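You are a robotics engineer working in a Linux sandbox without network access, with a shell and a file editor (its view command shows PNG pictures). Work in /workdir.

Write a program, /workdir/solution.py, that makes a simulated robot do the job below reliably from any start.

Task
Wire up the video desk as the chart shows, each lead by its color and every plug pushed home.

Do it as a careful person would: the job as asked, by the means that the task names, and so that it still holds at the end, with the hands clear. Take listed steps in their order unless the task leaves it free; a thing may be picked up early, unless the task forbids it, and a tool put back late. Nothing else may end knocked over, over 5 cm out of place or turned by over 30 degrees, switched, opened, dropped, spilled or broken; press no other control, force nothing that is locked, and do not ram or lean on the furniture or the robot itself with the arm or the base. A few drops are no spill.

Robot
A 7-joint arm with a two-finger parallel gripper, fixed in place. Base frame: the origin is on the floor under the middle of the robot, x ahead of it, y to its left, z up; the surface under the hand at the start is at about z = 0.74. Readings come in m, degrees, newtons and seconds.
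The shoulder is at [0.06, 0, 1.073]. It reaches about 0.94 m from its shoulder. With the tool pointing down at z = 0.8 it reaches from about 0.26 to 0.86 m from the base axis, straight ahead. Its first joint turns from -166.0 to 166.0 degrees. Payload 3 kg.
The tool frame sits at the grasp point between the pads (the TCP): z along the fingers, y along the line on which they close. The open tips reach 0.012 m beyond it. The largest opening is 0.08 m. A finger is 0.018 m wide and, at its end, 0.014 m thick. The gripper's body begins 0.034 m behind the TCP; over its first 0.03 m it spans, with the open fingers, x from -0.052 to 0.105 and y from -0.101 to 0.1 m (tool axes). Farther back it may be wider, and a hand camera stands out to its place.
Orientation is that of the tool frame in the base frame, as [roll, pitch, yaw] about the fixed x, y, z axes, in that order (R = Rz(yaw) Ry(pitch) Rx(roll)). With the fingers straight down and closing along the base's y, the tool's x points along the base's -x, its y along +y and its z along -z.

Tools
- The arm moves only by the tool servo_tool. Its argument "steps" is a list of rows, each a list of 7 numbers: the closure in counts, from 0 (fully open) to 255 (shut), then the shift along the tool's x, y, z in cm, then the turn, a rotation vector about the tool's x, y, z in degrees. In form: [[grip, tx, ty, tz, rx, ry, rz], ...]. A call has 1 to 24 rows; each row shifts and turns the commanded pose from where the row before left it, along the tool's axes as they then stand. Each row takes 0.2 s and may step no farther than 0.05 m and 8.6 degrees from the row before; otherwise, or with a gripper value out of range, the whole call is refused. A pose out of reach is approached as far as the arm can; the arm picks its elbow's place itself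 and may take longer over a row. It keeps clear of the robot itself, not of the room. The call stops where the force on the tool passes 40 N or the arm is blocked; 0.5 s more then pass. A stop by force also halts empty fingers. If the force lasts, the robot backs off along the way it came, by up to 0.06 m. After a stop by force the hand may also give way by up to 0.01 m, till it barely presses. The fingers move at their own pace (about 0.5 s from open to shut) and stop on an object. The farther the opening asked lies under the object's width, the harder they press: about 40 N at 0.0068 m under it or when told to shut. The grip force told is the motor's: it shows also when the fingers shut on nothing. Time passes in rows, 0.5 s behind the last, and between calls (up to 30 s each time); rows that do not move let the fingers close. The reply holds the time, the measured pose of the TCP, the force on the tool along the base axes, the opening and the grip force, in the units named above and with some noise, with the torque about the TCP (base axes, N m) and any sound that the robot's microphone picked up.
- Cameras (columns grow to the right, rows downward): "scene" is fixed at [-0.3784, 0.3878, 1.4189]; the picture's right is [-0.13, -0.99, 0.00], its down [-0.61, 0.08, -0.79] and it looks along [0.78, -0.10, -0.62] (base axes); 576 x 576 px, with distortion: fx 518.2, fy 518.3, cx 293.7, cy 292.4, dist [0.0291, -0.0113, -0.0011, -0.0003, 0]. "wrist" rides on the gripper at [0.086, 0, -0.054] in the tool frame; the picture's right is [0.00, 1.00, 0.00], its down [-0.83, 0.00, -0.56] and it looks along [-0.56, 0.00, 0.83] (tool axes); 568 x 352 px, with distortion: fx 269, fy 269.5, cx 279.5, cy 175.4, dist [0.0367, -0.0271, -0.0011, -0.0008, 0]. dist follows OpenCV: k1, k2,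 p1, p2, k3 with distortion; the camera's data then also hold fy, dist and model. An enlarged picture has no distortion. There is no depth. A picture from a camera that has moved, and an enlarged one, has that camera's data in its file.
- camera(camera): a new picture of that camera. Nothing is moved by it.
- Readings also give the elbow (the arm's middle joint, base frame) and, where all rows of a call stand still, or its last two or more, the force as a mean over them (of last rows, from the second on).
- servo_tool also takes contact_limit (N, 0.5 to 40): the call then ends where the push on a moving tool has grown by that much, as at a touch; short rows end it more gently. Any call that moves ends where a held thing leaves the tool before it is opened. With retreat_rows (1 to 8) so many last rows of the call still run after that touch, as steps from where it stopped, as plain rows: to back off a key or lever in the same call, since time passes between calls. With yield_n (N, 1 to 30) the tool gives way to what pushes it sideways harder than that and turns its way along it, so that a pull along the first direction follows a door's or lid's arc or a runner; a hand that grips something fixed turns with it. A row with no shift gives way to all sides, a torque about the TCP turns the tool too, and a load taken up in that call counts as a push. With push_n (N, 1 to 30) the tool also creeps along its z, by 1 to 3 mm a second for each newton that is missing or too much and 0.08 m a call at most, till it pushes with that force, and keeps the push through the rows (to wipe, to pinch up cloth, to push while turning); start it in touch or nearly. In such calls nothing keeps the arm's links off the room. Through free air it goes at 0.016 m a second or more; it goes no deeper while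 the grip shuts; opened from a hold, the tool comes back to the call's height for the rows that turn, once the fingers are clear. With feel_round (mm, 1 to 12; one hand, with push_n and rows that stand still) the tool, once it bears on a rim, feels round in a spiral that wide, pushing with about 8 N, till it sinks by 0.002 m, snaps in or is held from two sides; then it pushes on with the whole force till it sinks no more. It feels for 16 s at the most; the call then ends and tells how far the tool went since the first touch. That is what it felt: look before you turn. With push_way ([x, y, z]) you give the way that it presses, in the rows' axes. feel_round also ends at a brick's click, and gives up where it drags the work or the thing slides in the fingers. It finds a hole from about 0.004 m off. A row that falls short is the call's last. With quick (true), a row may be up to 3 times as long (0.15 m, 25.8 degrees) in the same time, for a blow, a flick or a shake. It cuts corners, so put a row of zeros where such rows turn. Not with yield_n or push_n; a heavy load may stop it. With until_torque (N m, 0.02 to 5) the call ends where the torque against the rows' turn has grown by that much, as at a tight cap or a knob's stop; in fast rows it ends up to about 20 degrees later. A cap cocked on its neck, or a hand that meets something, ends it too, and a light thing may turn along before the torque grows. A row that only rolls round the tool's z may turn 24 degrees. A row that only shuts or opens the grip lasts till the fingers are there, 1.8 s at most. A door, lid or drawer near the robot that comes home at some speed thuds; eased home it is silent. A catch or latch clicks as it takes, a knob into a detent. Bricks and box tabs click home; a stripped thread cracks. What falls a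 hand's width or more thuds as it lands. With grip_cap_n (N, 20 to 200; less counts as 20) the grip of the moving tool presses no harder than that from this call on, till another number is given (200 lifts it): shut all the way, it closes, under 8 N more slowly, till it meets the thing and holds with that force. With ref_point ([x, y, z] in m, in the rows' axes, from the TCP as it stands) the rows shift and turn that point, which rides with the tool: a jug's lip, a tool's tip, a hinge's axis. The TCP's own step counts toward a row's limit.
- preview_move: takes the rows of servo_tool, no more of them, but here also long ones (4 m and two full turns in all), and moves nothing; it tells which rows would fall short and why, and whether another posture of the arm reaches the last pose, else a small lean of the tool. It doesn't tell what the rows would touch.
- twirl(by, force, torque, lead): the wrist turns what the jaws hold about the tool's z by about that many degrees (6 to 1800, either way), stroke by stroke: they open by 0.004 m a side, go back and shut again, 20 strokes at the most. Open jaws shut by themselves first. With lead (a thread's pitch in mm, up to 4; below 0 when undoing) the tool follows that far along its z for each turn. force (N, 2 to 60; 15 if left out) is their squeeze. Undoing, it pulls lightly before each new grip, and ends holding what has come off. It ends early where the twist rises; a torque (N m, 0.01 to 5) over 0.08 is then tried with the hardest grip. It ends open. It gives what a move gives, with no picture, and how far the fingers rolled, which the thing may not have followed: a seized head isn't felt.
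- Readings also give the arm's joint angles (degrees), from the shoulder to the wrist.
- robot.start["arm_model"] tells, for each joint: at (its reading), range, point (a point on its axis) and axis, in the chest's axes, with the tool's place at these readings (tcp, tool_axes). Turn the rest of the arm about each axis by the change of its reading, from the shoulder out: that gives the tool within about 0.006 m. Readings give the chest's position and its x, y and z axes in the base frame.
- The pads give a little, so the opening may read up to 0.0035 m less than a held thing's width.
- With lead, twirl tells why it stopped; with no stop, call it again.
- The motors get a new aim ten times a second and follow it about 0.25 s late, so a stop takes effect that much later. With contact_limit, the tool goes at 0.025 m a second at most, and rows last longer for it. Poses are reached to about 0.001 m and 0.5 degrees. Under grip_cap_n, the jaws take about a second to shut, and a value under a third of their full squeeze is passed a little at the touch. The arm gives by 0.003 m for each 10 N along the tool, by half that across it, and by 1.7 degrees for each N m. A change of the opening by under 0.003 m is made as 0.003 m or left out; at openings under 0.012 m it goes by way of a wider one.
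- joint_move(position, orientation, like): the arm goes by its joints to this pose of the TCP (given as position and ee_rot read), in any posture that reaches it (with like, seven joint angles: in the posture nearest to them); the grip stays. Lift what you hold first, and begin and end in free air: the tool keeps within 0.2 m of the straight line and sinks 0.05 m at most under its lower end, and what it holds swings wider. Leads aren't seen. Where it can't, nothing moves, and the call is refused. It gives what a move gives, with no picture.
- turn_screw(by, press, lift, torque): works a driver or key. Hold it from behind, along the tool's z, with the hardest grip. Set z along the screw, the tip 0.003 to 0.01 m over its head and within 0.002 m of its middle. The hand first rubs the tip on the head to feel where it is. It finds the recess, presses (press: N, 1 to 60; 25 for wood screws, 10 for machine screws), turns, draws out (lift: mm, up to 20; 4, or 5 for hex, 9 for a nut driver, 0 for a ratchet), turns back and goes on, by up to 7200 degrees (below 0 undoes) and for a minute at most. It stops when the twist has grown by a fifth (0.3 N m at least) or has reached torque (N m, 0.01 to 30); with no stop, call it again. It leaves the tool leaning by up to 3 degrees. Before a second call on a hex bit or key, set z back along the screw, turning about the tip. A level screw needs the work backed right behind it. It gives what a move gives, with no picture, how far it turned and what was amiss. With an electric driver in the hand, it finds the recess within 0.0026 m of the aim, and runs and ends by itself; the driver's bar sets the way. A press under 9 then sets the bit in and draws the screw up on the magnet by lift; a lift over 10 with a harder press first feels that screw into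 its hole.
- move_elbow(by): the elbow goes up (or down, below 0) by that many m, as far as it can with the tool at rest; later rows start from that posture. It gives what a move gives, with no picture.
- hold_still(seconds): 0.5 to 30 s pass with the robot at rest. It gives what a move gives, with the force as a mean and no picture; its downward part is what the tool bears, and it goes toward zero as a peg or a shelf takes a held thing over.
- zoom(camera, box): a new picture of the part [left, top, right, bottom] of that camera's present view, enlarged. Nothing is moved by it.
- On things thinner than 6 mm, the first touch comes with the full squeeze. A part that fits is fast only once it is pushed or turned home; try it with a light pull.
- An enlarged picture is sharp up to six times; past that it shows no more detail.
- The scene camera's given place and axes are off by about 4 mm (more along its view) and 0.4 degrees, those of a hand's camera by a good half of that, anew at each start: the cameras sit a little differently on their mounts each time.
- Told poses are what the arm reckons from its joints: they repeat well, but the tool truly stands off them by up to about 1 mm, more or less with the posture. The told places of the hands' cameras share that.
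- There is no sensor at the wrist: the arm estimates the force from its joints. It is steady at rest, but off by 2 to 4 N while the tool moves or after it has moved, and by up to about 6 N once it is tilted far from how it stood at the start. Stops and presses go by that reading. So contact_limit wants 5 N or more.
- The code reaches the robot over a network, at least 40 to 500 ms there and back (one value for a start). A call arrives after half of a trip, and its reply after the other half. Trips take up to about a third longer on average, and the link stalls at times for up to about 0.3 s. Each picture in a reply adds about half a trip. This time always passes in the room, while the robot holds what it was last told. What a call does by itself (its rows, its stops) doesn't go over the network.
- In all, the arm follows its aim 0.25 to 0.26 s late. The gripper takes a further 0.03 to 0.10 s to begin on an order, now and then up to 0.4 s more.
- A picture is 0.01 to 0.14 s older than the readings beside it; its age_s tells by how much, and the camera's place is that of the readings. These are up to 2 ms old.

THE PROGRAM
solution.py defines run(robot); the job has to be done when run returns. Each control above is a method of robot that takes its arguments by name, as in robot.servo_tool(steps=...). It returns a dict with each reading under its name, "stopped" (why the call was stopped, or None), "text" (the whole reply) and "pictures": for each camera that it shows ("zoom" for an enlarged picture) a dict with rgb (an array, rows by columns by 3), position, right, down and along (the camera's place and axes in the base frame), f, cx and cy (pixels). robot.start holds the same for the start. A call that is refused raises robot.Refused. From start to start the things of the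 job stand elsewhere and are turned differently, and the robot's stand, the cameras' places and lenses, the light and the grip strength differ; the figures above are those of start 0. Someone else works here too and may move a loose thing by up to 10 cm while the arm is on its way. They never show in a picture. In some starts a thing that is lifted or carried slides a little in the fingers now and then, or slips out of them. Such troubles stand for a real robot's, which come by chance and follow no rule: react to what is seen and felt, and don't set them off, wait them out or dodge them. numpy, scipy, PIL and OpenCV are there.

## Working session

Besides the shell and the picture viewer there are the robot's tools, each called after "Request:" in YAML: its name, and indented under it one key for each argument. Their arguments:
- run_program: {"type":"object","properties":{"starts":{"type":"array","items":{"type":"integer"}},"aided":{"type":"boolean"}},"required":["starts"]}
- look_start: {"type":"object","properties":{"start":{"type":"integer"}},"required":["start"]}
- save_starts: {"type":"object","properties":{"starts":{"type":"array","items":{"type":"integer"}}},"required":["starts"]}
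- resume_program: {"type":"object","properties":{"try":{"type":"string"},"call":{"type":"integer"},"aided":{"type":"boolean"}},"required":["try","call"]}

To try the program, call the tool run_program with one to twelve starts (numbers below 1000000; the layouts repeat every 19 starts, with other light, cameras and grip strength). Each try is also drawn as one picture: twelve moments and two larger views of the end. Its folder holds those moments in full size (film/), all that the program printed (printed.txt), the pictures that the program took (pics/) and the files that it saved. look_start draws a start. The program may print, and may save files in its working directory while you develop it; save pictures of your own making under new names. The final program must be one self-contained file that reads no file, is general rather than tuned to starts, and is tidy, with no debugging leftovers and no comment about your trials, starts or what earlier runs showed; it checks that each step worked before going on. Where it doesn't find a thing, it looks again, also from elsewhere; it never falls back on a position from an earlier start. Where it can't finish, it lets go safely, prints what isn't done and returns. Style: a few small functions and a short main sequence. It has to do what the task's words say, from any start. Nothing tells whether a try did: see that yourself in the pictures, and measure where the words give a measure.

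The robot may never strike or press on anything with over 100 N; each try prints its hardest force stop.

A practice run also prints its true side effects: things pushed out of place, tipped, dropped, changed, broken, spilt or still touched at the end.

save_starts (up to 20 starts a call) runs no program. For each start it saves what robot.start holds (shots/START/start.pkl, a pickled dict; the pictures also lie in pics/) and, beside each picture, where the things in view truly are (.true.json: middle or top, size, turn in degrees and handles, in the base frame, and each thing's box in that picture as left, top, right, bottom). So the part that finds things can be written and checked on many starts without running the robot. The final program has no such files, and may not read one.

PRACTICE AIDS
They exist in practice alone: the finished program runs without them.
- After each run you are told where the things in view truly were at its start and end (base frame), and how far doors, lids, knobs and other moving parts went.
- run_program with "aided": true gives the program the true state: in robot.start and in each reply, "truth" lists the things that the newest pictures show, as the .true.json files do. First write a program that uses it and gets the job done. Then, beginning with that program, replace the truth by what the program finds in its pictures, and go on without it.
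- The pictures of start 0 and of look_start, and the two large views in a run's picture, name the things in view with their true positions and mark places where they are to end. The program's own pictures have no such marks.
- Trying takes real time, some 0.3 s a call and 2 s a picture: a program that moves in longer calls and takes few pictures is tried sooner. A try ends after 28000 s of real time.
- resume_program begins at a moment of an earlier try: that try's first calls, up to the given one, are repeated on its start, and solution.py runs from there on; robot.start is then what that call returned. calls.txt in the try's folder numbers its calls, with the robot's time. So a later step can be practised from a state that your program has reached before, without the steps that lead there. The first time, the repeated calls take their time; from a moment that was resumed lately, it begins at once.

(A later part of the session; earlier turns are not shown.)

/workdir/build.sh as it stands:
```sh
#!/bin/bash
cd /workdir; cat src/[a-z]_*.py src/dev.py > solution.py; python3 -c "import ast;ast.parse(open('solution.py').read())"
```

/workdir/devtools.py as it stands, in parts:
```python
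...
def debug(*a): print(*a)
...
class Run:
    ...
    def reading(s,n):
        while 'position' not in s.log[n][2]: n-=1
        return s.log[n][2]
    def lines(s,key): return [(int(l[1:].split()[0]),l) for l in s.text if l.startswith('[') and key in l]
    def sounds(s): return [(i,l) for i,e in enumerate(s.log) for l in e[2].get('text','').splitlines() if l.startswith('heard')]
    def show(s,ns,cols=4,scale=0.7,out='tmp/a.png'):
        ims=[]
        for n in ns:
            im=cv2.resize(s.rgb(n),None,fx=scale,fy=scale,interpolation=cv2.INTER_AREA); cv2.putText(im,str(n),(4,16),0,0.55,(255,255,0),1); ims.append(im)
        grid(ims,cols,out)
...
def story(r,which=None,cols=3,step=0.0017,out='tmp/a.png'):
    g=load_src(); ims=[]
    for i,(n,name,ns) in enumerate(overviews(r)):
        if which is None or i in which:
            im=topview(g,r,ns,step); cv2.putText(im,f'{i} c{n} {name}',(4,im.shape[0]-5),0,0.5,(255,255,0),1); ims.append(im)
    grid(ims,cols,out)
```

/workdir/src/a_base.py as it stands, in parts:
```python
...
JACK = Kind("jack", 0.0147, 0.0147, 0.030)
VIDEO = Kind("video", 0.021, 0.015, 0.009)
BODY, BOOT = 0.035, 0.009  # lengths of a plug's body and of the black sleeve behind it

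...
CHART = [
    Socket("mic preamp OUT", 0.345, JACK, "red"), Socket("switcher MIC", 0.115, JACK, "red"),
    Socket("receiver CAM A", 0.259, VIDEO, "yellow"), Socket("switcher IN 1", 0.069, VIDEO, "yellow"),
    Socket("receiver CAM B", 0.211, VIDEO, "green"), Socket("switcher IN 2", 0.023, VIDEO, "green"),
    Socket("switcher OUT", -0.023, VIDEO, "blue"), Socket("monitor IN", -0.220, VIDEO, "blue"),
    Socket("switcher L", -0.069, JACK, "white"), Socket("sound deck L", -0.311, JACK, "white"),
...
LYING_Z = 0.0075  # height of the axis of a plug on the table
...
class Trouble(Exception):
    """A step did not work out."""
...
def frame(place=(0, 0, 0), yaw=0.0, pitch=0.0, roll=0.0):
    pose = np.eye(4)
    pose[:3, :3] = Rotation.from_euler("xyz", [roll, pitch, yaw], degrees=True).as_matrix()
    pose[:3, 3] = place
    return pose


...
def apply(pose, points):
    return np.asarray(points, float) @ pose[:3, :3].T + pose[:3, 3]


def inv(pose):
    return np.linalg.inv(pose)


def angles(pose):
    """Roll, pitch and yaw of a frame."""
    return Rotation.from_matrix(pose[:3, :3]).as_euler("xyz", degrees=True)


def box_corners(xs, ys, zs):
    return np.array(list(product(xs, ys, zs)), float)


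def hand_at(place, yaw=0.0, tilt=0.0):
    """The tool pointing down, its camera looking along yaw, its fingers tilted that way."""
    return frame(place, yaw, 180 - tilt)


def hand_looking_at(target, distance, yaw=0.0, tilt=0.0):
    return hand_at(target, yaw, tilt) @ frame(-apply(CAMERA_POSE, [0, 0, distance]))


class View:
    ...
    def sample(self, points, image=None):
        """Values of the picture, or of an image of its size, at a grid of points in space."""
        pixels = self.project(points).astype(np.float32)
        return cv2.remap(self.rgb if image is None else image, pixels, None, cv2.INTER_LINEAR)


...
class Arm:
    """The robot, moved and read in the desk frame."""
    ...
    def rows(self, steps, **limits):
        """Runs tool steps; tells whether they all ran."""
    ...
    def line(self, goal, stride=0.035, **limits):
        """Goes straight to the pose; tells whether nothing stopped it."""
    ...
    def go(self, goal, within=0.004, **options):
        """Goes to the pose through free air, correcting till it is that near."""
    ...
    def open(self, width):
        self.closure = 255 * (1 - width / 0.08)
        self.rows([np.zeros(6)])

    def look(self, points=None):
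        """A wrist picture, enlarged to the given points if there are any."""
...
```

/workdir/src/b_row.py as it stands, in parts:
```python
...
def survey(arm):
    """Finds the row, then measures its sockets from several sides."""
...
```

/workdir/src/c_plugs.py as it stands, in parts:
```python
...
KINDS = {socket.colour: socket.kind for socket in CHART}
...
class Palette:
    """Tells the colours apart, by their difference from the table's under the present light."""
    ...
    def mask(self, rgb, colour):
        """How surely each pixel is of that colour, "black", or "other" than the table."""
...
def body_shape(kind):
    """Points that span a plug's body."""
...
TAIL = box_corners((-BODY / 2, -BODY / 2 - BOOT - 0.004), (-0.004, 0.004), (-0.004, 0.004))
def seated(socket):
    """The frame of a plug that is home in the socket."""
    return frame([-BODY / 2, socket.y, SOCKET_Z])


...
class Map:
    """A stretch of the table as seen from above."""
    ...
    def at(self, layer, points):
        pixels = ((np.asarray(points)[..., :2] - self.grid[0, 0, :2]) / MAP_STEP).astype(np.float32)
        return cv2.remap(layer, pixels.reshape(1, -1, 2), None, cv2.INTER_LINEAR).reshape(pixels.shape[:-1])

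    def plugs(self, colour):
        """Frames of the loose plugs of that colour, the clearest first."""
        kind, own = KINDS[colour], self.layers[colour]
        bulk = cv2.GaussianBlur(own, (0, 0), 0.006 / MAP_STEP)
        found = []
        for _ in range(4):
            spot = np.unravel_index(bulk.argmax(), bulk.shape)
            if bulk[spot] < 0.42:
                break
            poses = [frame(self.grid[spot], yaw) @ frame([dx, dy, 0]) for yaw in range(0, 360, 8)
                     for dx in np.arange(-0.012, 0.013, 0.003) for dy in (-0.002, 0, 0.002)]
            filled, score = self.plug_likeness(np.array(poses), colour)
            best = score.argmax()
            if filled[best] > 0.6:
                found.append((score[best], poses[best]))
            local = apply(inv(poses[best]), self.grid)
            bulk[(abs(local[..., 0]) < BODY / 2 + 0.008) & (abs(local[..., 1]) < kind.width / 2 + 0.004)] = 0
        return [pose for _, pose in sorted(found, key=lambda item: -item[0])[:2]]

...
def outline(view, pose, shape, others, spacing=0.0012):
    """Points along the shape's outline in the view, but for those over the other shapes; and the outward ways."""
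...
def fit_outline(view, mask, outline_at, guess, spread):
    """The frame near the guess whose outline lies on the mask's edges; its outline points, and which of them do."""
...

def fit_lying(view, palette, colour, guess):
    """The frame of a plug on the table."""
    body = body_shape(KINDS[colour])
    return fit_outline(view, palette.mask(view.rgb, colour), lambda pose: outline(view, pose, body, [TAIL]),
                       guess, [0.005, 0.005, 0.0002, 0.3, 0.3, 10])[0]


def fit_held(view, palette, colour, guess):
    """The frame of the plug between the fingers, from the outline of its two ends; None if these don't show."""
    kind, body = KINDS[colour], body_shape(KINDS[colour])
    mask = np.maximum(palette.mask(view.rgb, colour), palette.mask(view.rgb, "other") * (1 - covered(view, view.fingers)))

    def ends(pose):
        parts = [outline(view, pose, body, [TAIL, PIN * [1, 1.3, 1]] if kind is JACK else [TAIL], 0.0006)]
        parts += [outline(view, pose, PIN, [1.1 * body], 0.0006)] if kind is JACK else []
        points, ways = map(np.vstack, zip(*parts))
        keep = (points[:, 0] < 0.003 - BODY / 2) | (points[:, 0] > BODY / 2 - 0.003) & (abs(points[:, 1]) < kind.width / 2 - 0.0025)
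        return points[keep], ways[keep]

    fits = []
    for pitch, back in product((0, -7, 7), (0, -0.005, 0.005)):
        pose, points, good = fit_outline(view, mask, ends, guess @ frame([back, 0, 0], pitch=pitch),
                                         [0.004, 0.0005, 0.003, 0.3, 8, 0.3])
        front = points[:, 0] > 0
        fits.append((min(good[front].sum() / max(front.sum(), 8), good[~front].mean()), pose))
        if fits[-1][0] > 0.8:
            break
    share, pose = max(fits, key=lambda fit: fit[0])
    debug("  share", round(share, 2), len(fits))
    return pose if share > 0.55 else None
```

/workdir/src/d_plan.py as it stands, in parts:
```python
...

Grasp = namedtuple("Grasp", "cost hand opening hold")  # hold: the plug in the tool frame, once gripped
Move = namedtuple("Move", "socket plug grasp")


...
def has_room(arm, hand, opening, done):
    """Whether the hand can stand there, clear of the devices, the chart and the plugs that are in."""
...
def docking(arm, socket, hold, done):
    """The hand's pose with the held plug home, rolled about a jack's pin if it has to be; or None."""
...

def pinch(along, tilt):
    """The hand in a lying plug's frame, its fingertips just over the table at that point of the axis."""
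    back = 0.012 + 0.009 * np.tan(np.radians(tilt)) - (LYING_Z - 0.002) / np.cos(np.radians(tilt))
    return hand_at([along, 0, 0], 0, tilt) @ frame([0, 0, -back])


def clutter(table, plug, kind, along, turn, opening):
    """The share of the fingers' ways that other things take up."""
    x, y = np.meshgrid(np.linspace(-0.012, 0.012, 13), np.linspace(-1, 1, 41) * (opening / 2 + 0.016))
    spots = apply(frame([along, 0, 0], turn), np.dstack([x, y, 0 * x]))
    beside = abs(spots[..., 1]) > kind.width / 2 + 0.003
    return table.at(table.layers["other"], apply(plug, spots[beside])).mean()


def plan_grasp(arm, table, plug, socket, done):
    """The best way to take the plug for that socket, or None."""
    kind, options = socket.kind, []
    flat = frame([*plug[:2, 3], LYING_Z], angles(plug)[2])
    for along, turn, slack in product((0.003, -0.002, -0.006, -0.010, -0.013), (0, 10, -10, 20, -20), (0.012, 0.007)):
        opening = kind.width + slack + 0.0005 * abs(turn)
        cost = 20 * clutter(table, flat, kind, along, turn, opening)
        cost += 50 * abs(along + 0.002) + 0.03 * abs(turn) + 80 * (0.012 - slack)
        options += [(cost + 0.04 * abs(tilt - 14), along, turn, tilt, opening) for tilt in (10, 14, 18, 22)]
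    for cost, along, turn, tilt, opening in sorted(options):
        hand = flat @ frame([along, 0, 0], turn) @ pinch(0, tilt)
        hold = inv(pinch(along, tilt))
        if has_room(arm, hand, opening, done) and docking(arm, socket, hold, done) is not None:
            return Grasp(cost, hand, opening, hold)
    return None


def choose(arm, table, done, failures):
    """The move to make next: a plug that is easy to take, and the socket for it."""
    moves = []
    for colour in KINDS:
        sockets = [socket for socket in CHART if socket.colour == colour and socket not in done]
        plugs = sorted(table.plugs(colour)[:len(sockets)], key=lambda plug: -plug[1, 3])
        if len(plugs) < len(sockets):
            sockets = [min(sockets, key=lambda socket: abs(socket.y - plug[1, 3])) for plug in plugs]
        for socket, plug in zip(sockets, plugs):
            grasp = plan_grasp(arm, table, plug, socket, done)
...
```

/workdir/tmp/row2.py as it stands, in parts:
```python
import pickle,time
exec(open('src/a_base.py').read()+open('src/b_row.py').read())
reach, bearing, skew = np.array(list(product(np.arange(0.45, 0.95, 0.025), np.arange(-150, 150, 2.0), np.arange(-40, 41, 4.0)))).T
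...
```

```bash
cd /workdir && python3 - <<'EOF'
c=open('src/c_plugs.py').read()
c=c.replace('''    def plugs(self, colour):''','''    def litter(self, plug, colour):
        """A layer of everything but this plug and the start of its cord."""
        kind = KINDS[colour]
        x, y, _ = np.moveaxis(apply(inv(plug), self.grid), -1, 0)
        foreign = np.max([self.layers[other] for other in KINDS if other != colour], axis=0) * (1 - self.layers[colour])
        body = (abs(x) < BODY / 2 + 0.003) & (abs(y) < kind.width / 2 + 0.003)
        tail = (x < 0) & (x > -0.11) & (abs(y) < 0.002 - 0.25 * x)
        layer = np.where(body | tail, cv2.morphologyEx(foreign, cv2.MORPH_OPEN, np.ones((3, 3))), self.layers["other"])
        layer[(x > BODY / 2) & (x < BODY / 2 + kind.nose + 0.004) & (abs(y) < kind.width / 2)] = 0
        return layer

    def plugs(self, colour):''')
c=c.replace('''                                         [0.004, 0.0005, 0.003, 0.3, 8, 0.3])''','''                                         [0.004, 0.001, 0.003, 0.3, 8, 0.3])''')
c=c.replace('''def fit_lying(view, palette, colour, guess):
    """The frame of a plug on the table."""
    body = body_shape(KINDS[colour])
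    return fit_outline(view, palette.mask(view.rgb, colour), lambda pose: outline(view, pose, body, [TAIL]),
                       guess, [0.005, 0.005, 0.0002, 0.3, 0.3, 10])[0]
''','''def fit_free(view, palette, colour, guess, spread):
    """The frame of a plug that is not held, and the share of its outline that shows."""
    body = body_shape(KINDS[colour])
    pose, _, good = fit_outline(view, palette.mask(view.rgb, colour), lambda pose: outline(view, pose, body, [TAIL]),
                                guess, spread)
    return pose, good.mean()
''')
open('src/c_plugs.py','w').write(c)
a=open('src/a_base.py').read()
a=a.replace('''BODY, BOOT = 0.035, 0.009  # lengths of a plug's body and of the black sleeve behind it''','''BODY, BOOT, CORD = 0.035, 0.009, 0.36  # lengths of a plug's body, of the black sleeve behind it, of a cord''')
open('src/a_base.py','w').write(a)

d=open('src/d_plan.py').read()
d=d[:d.index("def pinch(")]
d=d.replace('''Grasp = namedtuple("Grasp", "cost hand opening hold")  # hold: the plug in the tool frame, once gripped
Move = namedtuple("Move", "socket plug grasp")
''','''# hold: the plug in the tool frame, once gripped; aside: where the hand draws it to, if it is not to be plugged in
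Grasp = namedtuple("Grasp", "cost hand opening hold aside")
''')
d+='''def pinch(along, tilt):
    """The hand in a lying plug's frame, its fingertips just over the table at that point of the axis."""
    depth = LYING_Z - (0.0015 if along > -BODY / 2 else 0.0005)
    back = 0.012 + 0.009 * np.tan(np.radians(tilt)) - depth / np.cos(np.radians(tilt))
    return hand_at([along, 0, 0], 0, tilt) @ frame([0, 0, -back])


def crowding(table, litter, place, opening, length=0.024):
    """The cost of what lies under open fingers at that place; what lies between them counts most."""
    x, y = np.meshgrid(np.linspace(-0.5, 0.5, 13) * length, np.linspace(-1, 1, 33) * (opening / 2 + 0.016))
    weight = np.where(abs(y) < opening / 2 + 0.003, 60, 20)
    return (weight * table.at(litter, apply(place, np.dstack([x, y, 0 * x])))).mean()


def grasps(arm, table, litter, plug, kind, alongs, turns, done):
    """The grasps for which there is room, the cheapest first."""
    options = []
    for along, turn, slack in product(alongs, turns, (0.012, 0.007)):
        skew = abs((turn + 90) % 180 - 90)
        opening = (kind.width if along > -BODY / 2 - 0.012 else 0.008) + slack + 0.0005 * skew
        cost = crowding(table, litter, plug @ frame([along, 0, 0], turn), opening)
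        cost += 40 * abs(along + 0.002) + 0.03 * skew + 0.003 * abs(turn) + 80 * (0.012 - slack)
        best = 14 if along > -BODY / 2 else 6
        options += [(cost + 0.04 * abs(tilt - best), along, turn, tilt, opening) for tilt in (6, 10, 14, 18, 22)]
    for cost, along, turn, tilt, opening in sorted(options):
        hand = plug @ frame([along, 0, 0], turn) @ pinch(along, tilt)
        hand[:3, 3] -= along * (plug @ frame(yaw=turn))[:3, 0]
        if has_room(arm, hand, opening, done):
            yield Grasp(cost, hand, opening, inv(pinch(along, tilt)) if abs(turn) < 90 else inv(hand) @ plug, None)


def plan_insertion(arm, table, plug, socket, done):
    """A grasp of the plug's body that catches nothing else and suits the socket; or None."""
    litter = table.litter(plug, socket.colour)
    for grasp in grasps(arm, table, litter, plug, socket.kind, (0.003, -0.002, -0.006, -0.010, -0.013),
                        (0, 10, -10, 20, -20), done):
        if grasp.cost > 2.5:
            break
        if docking(arm, socket, grasp.hold, done) is not None:
            return grasp
    return None


def plan_shift(arm, table, plug, socket, done):
    """A grasp of the plug or its cord, with a clear place nearby to draw it to; or None."""
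    litter = table.litter(plug, socket.colour)
    grasp = next(grasps(arm, table, litter, plug, socket.kind, (0.008, -0.002, -0.012, -0.030, -0.040, -0.050),
                        (0, 15, -15, 30, -30, 180, 160, -160), done), None)
    if grasp is None:
        return None
    heading, places = angles(plug)[2], []
    anchors = [apply(seated(other), [-0.03, 0, 0]) for other in done if other.colour == socket.colour]
    for x, y, turn in product(np.arange(-0.08, 0.09, 0.02), np.arange(-0.08, 0.09, 0.02), {0, np.clip(-heading, -90, 90)}):
        goal = frame(plug[:3, 3] + [x, y, 0], heading + turn)
        hand = goal @ inv(plug) @ grasp.hand
        if np.hypot(x, y) < 0.025 or not -0.24 < goal[0, 3] < -0.085 or min(hand[0, 3], goal[0, 3]) < -0.28:
            continue
        if any(np.linalg.norm(apply(goal, [-0.03, 0, 0]) - anchor) > 0.8 * CORD for anchor in anchors):
            continue
        halfway = frame((hand[:3, 3] + grasp.hand[:3, 3]) / 2, heading + turn / 2)
        cost = crowding(table, litter, goal @ frame([0.008, 0, 0]), socket.kind.width + 0.02, 0.06)
        cost += 0.3 * crowding(table, litter, halfway, 0.01) + 10 * np.hypot(x, y) + 0.008 * abs(heading + turn)
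        places.append((cost, hand))
    for cost, hand in sorted(places, key=lambda place: place[0]):
        if has_room(arm, hand, grasp.opening, done):
            return grasp._replace(cost=3 + 0.3 * (grasp.cost + cost), aside=hand)
    return None


def plan_grasp(arm, table, plug, socket, done, failures):
    """Takes the plug to its socket if it can; shifts it if not, and after every second failure."""
    flat = frame([*plug[:2, 3], LYING_Z], angles(plug)[2])
    plans = (plan_shift, plan_insertion) if failures[socket] % 3 == 2 else (plan_insertion, plan_shift)
    return next(filter(None, (plan(arm, table, flat, socket, done) for plan in plans)), None)


def cord_between(first, second):
    """Roughly how a cord lies between two plugs."""
    t = np.linspace(0, 1, 50)[:, None]
    for sweep in np.arange(0.04, 0.3, 0.01):
        a, b, d, c = (apply(plug, [-BODY / 2 - BOOT - back, 0, 0]) for plug in (first, second) for back in (0, sweep))
        cord = ((1 - t) ** 3 * a + 3 * t * (1 - t) * ((1 - t) * b + t * c) + t ** 3 * d)[:, :2]
        if np.linalg.norm(np.diff(cord, axis=0), axis=1).sum() > CORD:
            break
    return cord


def choose(arm, table, done, failures):
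    """The socket to serve next and its plug: one that is easy to take, and whose cord will cover no loose plug."""
    loose = []
    for colour in KINDS:
        sockets = [socket for socket in CHART if socket.colour == colour and socket not in done]
        plugs = sorted(table.plugs(colour)[:len(sockets)], key=lambda plug: -plug[1, 3])
        if len(plugs) < len(sockets):
            sockets = [min(sockets, key=lambda socket: abs(socket.y - plug[1, 3])) for plug in plugs]
        loose += zip(sockets, plugs)
    moves = []
    for socket, plug in loose:
        grasp = plan_grasp(arm, table, plug, socket, done, failures)
        if grasp is None:
            debug("  option", socket.name, np.round(plug[:2, 3], 3), round(angles(plug)[2]), None)
            continue
        cost = grasp.cost + 0.7 * failures[socket] - 6 * plug[0, 3] + 3 * abs(socket.y - plug[1, 3])
        for other, mate in [(other, seated(other)) for other in done] + loose:
            if other.colour == socket.colour and other != socket:
                cord = cord_between(seated(socket), mate)
                gaps = [np.linalg.norm(cord - pose[:2, 3], axis=1).min() for own, pose in loose if own.colour != socket.colour]
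                cost += 3 * np.exp(-(np.array(gaps) / 0.025) ** 2).sum() * (grasp.aside is None) - 1.5 * (other in done)
        debug("  option", socket.name, np.round(plug[:2, 3], 3), round(angles(plug)[2]), round(grasp.cost, 2), grasp.aside is not None, round(cost, 2))
        moves.append((cost, socket, plug))
    return min(moves, key=lambda move: move[0])[1:] if moves else None


'''
d=d.replace('''        hand = plug @ frame([along, 0, 0], turn) @ pinch(along, tilt)
        hand[:3, 3] -= along * (plug @ frame(yaw=turn))[:3, 0]
''','''        hand = plug @ frame([along, 0, 0], turn) @ frame([-along, 0, 0]) @ pinch(along, tilt)
''')
open('src/d_plan.py','w').write(d)
EOF
cat > src/e_work.py <<'EOF'
# ---------------------------------------------------------------- handling a plug

TRAVEL_Z, CARRY_Z = 0.11, 0.068
SNAG = 9  # a carried lead that pulls back with this many newtons is caught on something


def raised(hand, z):
    return frame([0, 0, z - hand[2, 3]]) @ hand


def overview(arm):
    """Pictures of the whole table in front of the devices."""
    arm.open(0.08)
    views = []
    for y in (-0.3, 0, 0.3)[::-1 if arm.pose[1, 3] > 0 else 1]:
        arm.go(hand_at([-0.16, y, 0.22], tilt=-15))
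        views.append(arm.look(box_corners((-0.33, 0), (y - 0.17, y + 0.17), [0])))
    return views


def look_closely(arm, palette, plug, colour, done):
    """A map round the plug and the plug's frame, from as straight above as the arm can look."""
    x, y = plug[:2, 3]
    stands = (hand_looking_at([min(x, -0.06), y, 0], 0.23, 0, tilt) for tilt in (-22, -12, -2, 8, 18))
    arm.go(next((hand for hand in stands if has_room(arm, hand, 0.08, done)), hand_at([-0.16, y, 0.22])))
    view = arm.look(box_corners((x - 0.1, x + 0.08), (y - 0.12, y + 0.12), [0]))
    table = Map([view], palette, (x - 0.14, x + 0.14), (y - 0.14, y + 0.14), done)
    near = [pose for pose in table.plugs(colour) if np.linalg.norm(pose[:3, 3] - plug[:3, 3]) < 0.025]
    if not near:
        raise Trouble("the plug is no longer there")
    plug, share = fit_free(view, palette, colour, near[0], [0.005, 0.005, 0.0002, 0.3, 0.3, 10])
    debug("hover", np.round(plug[:3, 3], 4), np.round(angles(plug), 1), round(share, 2))
    return table, plug


def holds(arm, kind):
    return arm.closure == 255 and abs(arm.reading["opening"] + 0.001 - kind.width) < 0.002


def grip(arm, grasp):
    """Comes down on the grasp and shuts the fingers."""
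    arm.open(grasp.opening)
    arm.go(raised(grasp.hand, max(TRAVEL_Z, arm.pose[2, 3] - 0.03)))
    arm.go(raised(grasp.hand, grasp.hand[2, 3] + 0.03), within=0.001)
    if not arm.line(grasp.hand, stride=0.005, contact_limit=8) and arm.pose[2, 3] > grasp.hand[2, 3] + 0.003:
        raise Trouble("the fingers met something")
    arm.open(0)
    debug("closed", arm.reading["opening"], arm.reading["contact_force"], np.round(arm.pose[:3, 3] - grasp.hand[:3, 3], 4))
    if arm.reading["opening"] < 0.001:
        raise Trouble("the fingers shut on nothing")


def lift(arm, grasp):
    """Draws the gripped plug back from under whatever lies on its nose, and raises it."""
    back = grasp.hand @ grasp.hold @ frame([-0.015, 0, 0.005]) @ inv(grasp.hold)
    arm.go(back, contact_limit=SNAG)
    arm.go(raised(back, CARRY_Z), contact_limit=SNAG)
    return back


def measure_hold(arm, palette, socket, hold):
    """The plug's frame in the tool frame, seen with the table behind it."""
    for aside in (0, 0.02, -0.02):
        arm.go(hand_at([-0.115, socket.y + aside, CARRY_Z], tilt=-12), contact_limit=SNAG)
        if not holds(arm, socket.kind):
            raise Trouble("the plug is not rightly in the fingers")
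        view = arm.look(apply(arm.pose @ hold, box_corners((-0.025, 0.05), (-0.022, 0.022), (-0.016, 0.02))))
        plug = fit_held(view, palette, socket.colour, arm.pose @ hold)
        if plug is not None:
            seen = inv(hold) @ inv(arm.pose) @ plug
            debug("hold", np.round(seen[:3, 3] * 1000, 1), np.round(angles(seen), 1), arm.reading["opening"])
            return hold @ frame(seen[:3, 3] * [1, 0, 1], pitch=angles(seen)[1])
    raise Trouble("the plug is not seen in the fingers")


def press(arm, gap):
    """Pushes the held plug on by the gap, then ever harder; tells whether it snapped home."""
    step = [*(0.2 * arm.pose[0, :3]), 0, 0, 0]
    arm.sounds.clear()
    for count in (int(gap / 0.002) + 2, 2, 2, 1, 1, 1, 1):
        ran = arm.rows([step] * count + [np.zeros(6)])
        debug("press", np.round(arm.pose[:3, 3], 4), np.round(arm.desk[:3, :3].T @ arm.reading["contact_force"], 1), arm.sounds, ran)
        if any("snap" in sound for sound in arm.sounds):
            return True
        if not ran:
            break
    return False


def insert(arm, kind, dock):
    """Feeds the plug in and presses it home, or else draws it back; tells which."""
    def short_of(gap):
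        return frame([-gap, 0, 0]) @ dock

    arm.go(short_of(kind.nose + 0.005), within=0.0005, contact_limit=SNAG)
    arm.line(short_of(kind.nose - 0.012 if kind is JACK else -0.002), stride=0.002, contact_limit=8 if kind is JACK else 20)
    gap = dock[0, 3] - arm.pose[0, 3]
    debug("probe", np.round(arm.pose[:3, 3] - dock[:3, 3], 4), bool(arm.reading["stopped"]), arm.sounds)
    if any("snap" in sound for sound in arm.sounds) or (kind is VIDEO or gap < kind.nose - 0.006) and press(arm, gap):
        return True
    arm.go(short_of(kind.nose + 0.015), stride=0.005)
    return False


def plug_in(arm, palette, socket, grasp, done):
    """Takes the gripped plug to the socket, looking at it anew after each miss; lays it back if it won't go in."""
    if not holds(arm, socket.kind):
        raise Trouble("the fingers did not close on the plug alone")
    hold, rest = grasp.hold, lift(arm, grasp)
    try:
        for higher in (0, 0, 0.002, -0.002):
            hold = measure_hold(arm, palette, socket, hold)
            dock = docking(arm, socket, hold, done)
            if dock is None:
                raise Trouble("the plug sits badly in the fingers")
            arm.sounds.clear()
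            if insert(arm, socket.kind, frame([0, 0, higher]) @ dock):
                return
        raise Trouble("the plug does not go in")
    except Trouble:
        if arm.reading["opening"] > 0.001:
            arm.line(raised(arm.pose, CARRY_Z), contact_limit=2 * SNAG)
            arm.line(raised(rest, CARRY_Z), contact_limit=2 * SNAG)
            arm.line(raised(arm.pose, grasp.hand[2, 3]), stride=0.005, contact_limit=7)
        raise


def let_go(arm):
    """Opens the fingers a little and lifts the hand clear."""
    arm.open(min(arm.reading["opening"] + 0.01, 0.08))
    arm.line(raised(arm.pose, max(arm.pose[2, 3], TRAVEL_Z)))


def serve(arm, palette, socket, plug, done, failures):
    """Plugs the plug into the socket, or draws it to where that can be done."""
    table, plug = look_closely(arm, palette, plug, socket.colour, done)
    grasp = plan_grasp(arm, table, plug, socket, done, failures)
    if grasp is None:
        raise Trouble("the plug cannot be taken as it lies")
    debug("grasp", round(grasp.cost, 2), np.round((inv(plug) @ grasp.hand)[:3, 3], 3), np.round(angles(inv(plug) @ grasp.hand)), round(grasp.opening, 3),
          grasp.aside is not None and (np.round(grasp.aside[:2, 3] - grasp.hand[:2, 3], 3), round(angles(grasp.aside @ inv(grasp.hand))[2])))
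    grip(arm, grasp)
    if grasp.aside is None:
        plug_in(arm, palette, socket, grasp, done)
        done.append(socket)
    else:
        arm.go(frame([0, 0, 0.003]) @ arm.pose)
        arm.go(frame([0, 0, 0.003]) @ grasp.aside, contact_limit=SNAG)
        failures[socket] += 1


# ---------------------------------------------------------------- the job

def check_seats(views, palette, done):
    """Strikes the sockets whose plugs have come out off the list."""
    for socket in list(done):
        view = min(views, key=lambda view: abs(view.pose[1, 3] - socket.y))
        plug, share = fit_free(view, palette, socket.colour, seated(socket), [0.01, 0.001, 0.0002, 0.3, 0.3, 0.3])
        debug("  seat", socket.name, np.round((plug - seated(socket))[:3, 3] * 1000, 1), round(share, 2))
        top = apply(seated(socket), np.dstack(np.meshgrid(np.linspace(-0.015, 0, 8), np.linspace(-0.004, 0.004, 3), 0.005)))
        if view.sample(top, palette.mask(view.rgb, socket.colour)).mean() < 0.4:
            debug("OUT", socket.name)
            done.remove(socket)


def wire_up(arm, done):
    """Plugs in one plug after another, adding their sockets to done."""
    failures = dict.fromkeys(CHART, 0)
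    for _ in range(26):
        views = overview(arm)
        palette = Palette(views[1])
        check_seats(views, palette, done)
        if len(done) == len(CHART):
            debug("MOVE end")
            return
        move = choose(arm, Map(views, palette, (-0.34, 0), (-0.52, 0.52), done), done, failures)
        if move is None:
            debug("MOVE none")
            raise Trouble("no plug can be taken")
        debug("MOVE", move[0].name)
        try:
            serve(arm, palette, *move, done, failures)
        except Trouble as trouble:
            debug("TROUBLE", str(trouble)[:90])
            failures[move[0]] += 1
        let_go(arm)


def run(robot):
    arm, done = Arm(robot), []
    try:
        survey(arm)
        debug("desk", *arm.desk[:3, 3], angles(arm.desk)[2], *arm.mount[:3, 3], *Rotation.from_matrix(arm.mount[:3, :3]).as_rotvec(degrees=True))
        wire_up(arm, done)
    except Trouble as trouble:
        print(trouble)
        let_go(arm)
    missing = [socket.name for socket in CHART if socket not in done]
    print("Not plugged in: " + ", ".join(missing) if missing else "All plugs are home.")
EOF
./build.sh
cat > summ.py <<'EOF'
import sys
from devtools import *
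for d in sorted(glob.glob(f'runs/{sys.argv[1]}*')):
    r=Run(d); print('==',d, 'moves',len(r.lines('MOVE')),'t',r.reading(len(r.log)-1)['t'], open(d+'/printed.txt').read().strip()[-150:])
    ev=[(n,l.split('] ',1)[1]) for k in ('TROUBLE','OUT ') for n,l in r.lines('] '+k)]+[(n,l) for n,l in r.sounds() if 'snap' not in l]
    ev+=[(n,'SHIFT '+l.split('grasp ')[1].replace('array','')) for n,l in r.lines('] grasp') if not l.endswith('False')]
    mv=r.lines('MOVE')
    for n,l in sorted(ev):
        k=max([i for i,(m,_) in enumerate(mv) if m<=n] or [0]); print(f'  {k} c{n} {mv[k][1].split("MOVE ")[1] if mv else ""}:',l[:130])
    print('  inserts',len(r.lines('] probe')),'snaps',sum('snap' in l for n,l in r.sounds()))
EOF
```

```text
(no output)
```

Request:
run_program:
  starts: [0,5]
  aided: true

```text
start 0: the program ran to its end; ended at 887 s after 522 calls; force stops 1, the hardest at 40 N; side effects: none; picture: runs/011_start0/film.png
truly, at the start (base frame, m): red lead middle [0.047, 0.44, 0.743]; red jack plug middle [0.106, 0.553, 0.747], turned -43.0 degrees; red jack plug middle [0.154, 0.509, 0.747], turned -43.0 degrees; yellow lead middle [0.169, 0.433, 0.743]; yellow video plug middle [0.266, 0.501, 0.747], turned -71.0 degrees; yellow video plug middle [0.287, 0.439, 0.747], turned -71.0 degrees; green lead middle [0.284, 0.355, 0.743]; green video plug middle [0.378, 0.426, 0.747], turned -69.0 degrees; green video plug middle [0.401, 0.364, 0.747], turned -69.0 degrees; blue lead middle [0.368, 0.274, 0.743]; blue video plug middle [0.467, 0.338, 0.747], turned -73.0 degrees; blue video plug middle [0.486, 0.275, 0.747], turned -73.0 degrees; white lead middle [0.449, 0.076, 0.743]; white jack plug middle [0.531, 0.174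, 0.747], turned -55.0 degrees; white jack plug middle [0.569, 0.12, 0.747], turned -55.0 degrees; orange lead middle [0.544, -0.074, 0.742]
truly, at the end (base frame, m): red lead middle [0.258, 0.489, 0.757]; red jack plug middle [0.257, 0.645, 0.776], turned -45.0 degrees; red jack plug middle [0.419, 0.483, 0.776], turned -45.0 degrees; yellow lead middle [0.336, 0.42, 0.764]; yellow video plug middle [0.31, 0.575, 0.775], turned -41.0 degrees; yellow video plug middle [0.444, 0.443, 0.775], turned -45.0 degrees; green lead middle [0.337, 0.4, 0.759]; green video plug middle [0.344, 0.543, 0.776], turned -44.0 degrees; green video plug middle [0.477, 0.41, 0.776], turned -45.0 degrees; blue lead middle [0.508, 0.276, 0.811]; blue video plug middle [0.509, 0.378, 0.776], turned -45.0 degrees; blue video plug middle [0.648, 0.238, 0.776], turned -44.0 degrees; white lead middle [0.561, 0.19, 0.757]; white jack plug middle [0.549, 0.353, 0.776], turned -45.0 degrees; white jack plug middle [0.72, 0.182, 0.776], turned -45.0 degrees; orange lead middle [0.645, 0.178, 0.813]
Not plugged in: switcher MIC, monitor IN, switcher R

start 5: the program ran to its end; ended at 2185 s after 1120 calls; force stops 40, the hardest at 47 N; side effects: none; picture: runs/011_start5/film.png
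truly, at the start (base frame, m): red lead middle [0.244, 0.471, 0.743]; red jack plug middle [0.281, 0.593, 0.747], turned -32.0 degrees; red jack plug middle [0.337, 0.559, 0.747], turned -32.0 degrees; yellow lead middle [0.461, 0.383, 0.743]; yellow video plug middle [0.525, 0.482, 0.747], turned -49.0 degrees; yellow video plug middle [0.568, 0.432, 0.747], turned -49.0 degrees; green lead middle [0.424, 0.286, 0.744]; green video plug middle [0.467, 0.396, 0.748], turned -37.0 degrees; green video plug middle [0.519, 0.356, 0.747], turned -38.0 degrees; blue lead middle [0.547, 0.296, 0.743]; blue video plug middle [0.641, 0.372, 0.747], turned -73.0 degrees; blue video plug middle [0.661, 0.309, 0.747], turned -73.0 degrees; white lead middle [0.687, 0.101, 0.743]; white jack plug middle [0.704, 0.215, 0.747], turned -9.0 degrees; white jack plug middle [0.769, 0.205, 0.747], turned -9.0 degrees; orange lead middle [0.65, -0.012, 0.743]
truly, at the end (base frame, m): red lead middle [0.399, 0.489, 0.756]; red jack plug middle [0.398, 0.645, 0.776], turned -45.0 degrees; red jack plug middle [0.561, 0.483, 0.776], turned -45.0 degrees; yellow lead middle [0.45, 0.38, 0.743]; yellow video plug middle [0.53, 0.474, 0.747], turned -56.0 degrees; yellow video plug middle [0.541, 0.432, 0.748], turned -40.0 degrees; green lead middle [0.408, 0.277, 0.744]; green video plug middle [0.446, 0.384, 0.748], turned -43.0 degrees; green video plug middle [0.506, 0.351, 0.747], turned -36.0 degrees; blue lead middle [0.564, 0.214, 0.743]; blue video plug middle [0.611, 0.316, 0.747], turned -49.0 degrees; blue video plug middle [0.644, 0.297, 0.747], turned -36.0 degrees; white lead middle [0.598, 0.236, 0.752]; white jack plug middle [0.691, 0.353, 0.776], turned -45.0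 degrees; white jack plug middle [0.726, 0.144, 0.748], turned -96.0 degrees; orange lead middle [0.613, 0.008, 0.743]
Not plugged in: receiver CAM A, switcher IN 1, receiver CAM B, switcher IN 2, switcher OUT, monitor IN, sound deck L, switcher R, sound deck R
```

```bash
cd /workdir && python3 summ.py 011; grep -E "seat" runs/011_start0/debug.txt | tail -22; python3 -c "
from devtools import *
story(Run('011_start0'),cols=3)"
```

```text
== runs/011_start0 moves 26 t 887.3 Not plugged in: switcher MIC, monitor IN, switcher R
  7 c203 monitor IN: OUT switcher MIC
  8 c230 receiver CAM B: SHIFT 3.6 [-0.031  0.     0.006] [-180.    6. -180.] 0.02 (([-0.06 ,  0.003]), -6)
  8 c237 receiver CAM B: TROUBLE the arm was stopped: stopped in row 2: the force on the tool changed by as much as was ask
  11 c299 switcher L: OUT monitor IN
  11 c301 switcher L: SHIFT 3.5 [-0.031  0.     0.006] [-180.    6. -180.] 0.02 (([-0.02 , -0.045]), 10)
  11 c306 switcher L: TROUBLE the fingers shut on nothing
  13 c344 switcher R: OUT switcher R
  13 c346 switcher R: TROUBLE the plug is no longer there
  14 c357 switcher R: TROUBLE the plug is no longer there
  15 c368 switcher R: TROUBLE the plug is no longer there
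  16 c379 receiver CAM B: SHIFT 4.92 [-0.014 -0.001  0.008] [ 180.   14. -150.] 0.048 (([-0.083,  0.008]), -35)
  16 c386 receiver CAM B: TROUBLE the arm was stopped: stopped in row 5: the force on the tool changed by as much as was ask
  16 c388 receiver CAM B: heard: pop
  17 c395 switcher IN 1: OUT switcher IN 1
  18 c421 receiver CAM B: SHIFT 3.12 [-0.004 -0.     0.008] [180.  14. 180.] 0.033 (([-0.042,  0.003]), -62)
  18 c431 receiver CAM B: heard: thud
  20 c465 switcher R: TROUBLE the plug is no longer there
  21 c476 switcher R: TROUBLE the plug is no longer there
  22 c487 switcher R: TROUBLE the plug is no longer there
  23 c498 switcher R: TROUBLE the plug is no longer there
  24 c509 switcher R: TROUBLE the plug is no longer there
  25 c520 switcher R: TROUBLE the plug is no longer there
  inserts 13 snaps 13
== runs/011_start5 moves 26 t 2185.2 Not plugged in: receiver CAM A, switcher IN 1, receiver CAM B, switcher IN 2, switcher OUT, monitor IN, sound deck L, switcher R, sound deck R
  0 c91 switcher IN 1: TROUBLE the plug does not go in
  1 c140 mic preamp OUT: TROUBLE the plug does not go in
  2 c170 sound deck R: TROUBLE the arm does not get there
  4 c221 sound deck R: TROUBLE the arm does not get there
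  5 c277 switcher OUT: TROUBLE the plug does not go in
  6 c312 switcher MIC: TROUBLE the plug is not seen in the fingers
  7 c368 switcher OUT: TROUBLE the plug does not go in
  8 c422 receiver CAM A: TROUBLE the plug does not go in
  9 c476 switcher IN 2: TROUBLE the plug does not go in
  10 c530 receiver CAM B: TROUBLE the plug does not go in
  11 c584 switcher IN 2: TROUBLE the plug does not go in
  12 c628 switcher R: TROUBLE the plug is not seen in the fingers
  13 c680 monitor IN: TROUBLE the plug does not go in
  14 c734 receiver CAM B: TROUBLE the plug does not go in
  15 c762 switcher R: TROUBLE the plug is not seen in the fingers
  16 c811 sound deck L: TROUBLE the plug does not go in
  17 c851 switcher MIC: TROUBLE the plug is not seen in the fingers
  18 c890 sound deck L: TROUBLE the plug is not seen in the fingers
  19 c901 switcher MIC: SHIFT 3.08 [-0.004  0.     0.008] [-180.   14. -180.] 0.027 (([-0.02 , -0.019]), -13)
  20 c963 switcher IN 1: TROUBLE the plug does not go in
  22 c1054 switcher L: TROUBLE the plug does not go in
  23 c1065 monitor IN: SHIFT 3.48 [-0.031 -0.     0.006] [180.   6. 180.] 0.02 (([-0.02 , -0.015]), -9)
  23 c1069 monitor IN: TROUBLE the fingers met something
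  25 c1109 sound deck L: SHIFT 3.08 [-0.004 -0.     0.008] [180.  14. 180.] 0.027 (([-0.021, -0.022]), 35)
  inserts 64 snaps 3
[496 842.5]   seat sound deck L [-0.9  0.4  0.1] 0.71
[496 842.5]   seat switcher L [-0.4  0.2  0. ] 0.79
[496 842.5]   seat switcher IN 1 [-0.2  0.1  0. ] 0.62
[496 842.5]   seat receiver CAM B [0.9 0.3 0. ] 0.27
[507 860.2]   seat switcher OUT [-0.1  0.4  0.1] 0.52
[507 860.2]   seat receiver CAM A [-1.7 -1.1  0. ] 0.47
[507 860.2]   seat switcher IN 2 [-0.2  0.3 -0. ] 0.7
[507 860.2]   seat sound deck R [-0.6  0.  -0. ] 0.54
[507 860.2]   seat mic preamp OUT [ 1.1 -0.1  0. ] 0.18
[507 860.2]   seat sound deck L [-0.8  0.5  0. ] 0.68
[507 860.2]   seat switcher L [-0.5  0.1  0. ] 0.7
[507 860.2]   seat switcher IN 1 [-0.8 -0.2  0. ] 0.42
[507 860.2]   seat receiver CAM B [0.8 0.4 0. ] 0.28
[518 878.0]   seat switcher OUT [0.  0.5 0. ] 0.58
[518 878.0]   seat receiver CAM A [-2.1 -0.8  0. ] 0.51
[518 878.0]   seat switcher IN 2 [ 0.1  0.5 -0. ] 0.75
[518 878.0]   seat sound deck R [-0.6 -0.   0. ] 0.56
[518 878.0]   seat mic preamp OUT [0.9 0.2 0. ] 0.21
[518 878.0]   seat sound deck L [-0.7  0.3  0. ] 0.62
[518 878.0]   seat switcher L [-0.2  0.1  0. ] 0.63
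[518 878.0]   seat switcher IN 1 [-0.6 -0.   0.1] 0.65
[518 878.0]   seat receiver CAM B [0.9 0.5 0. ] 0.27
```

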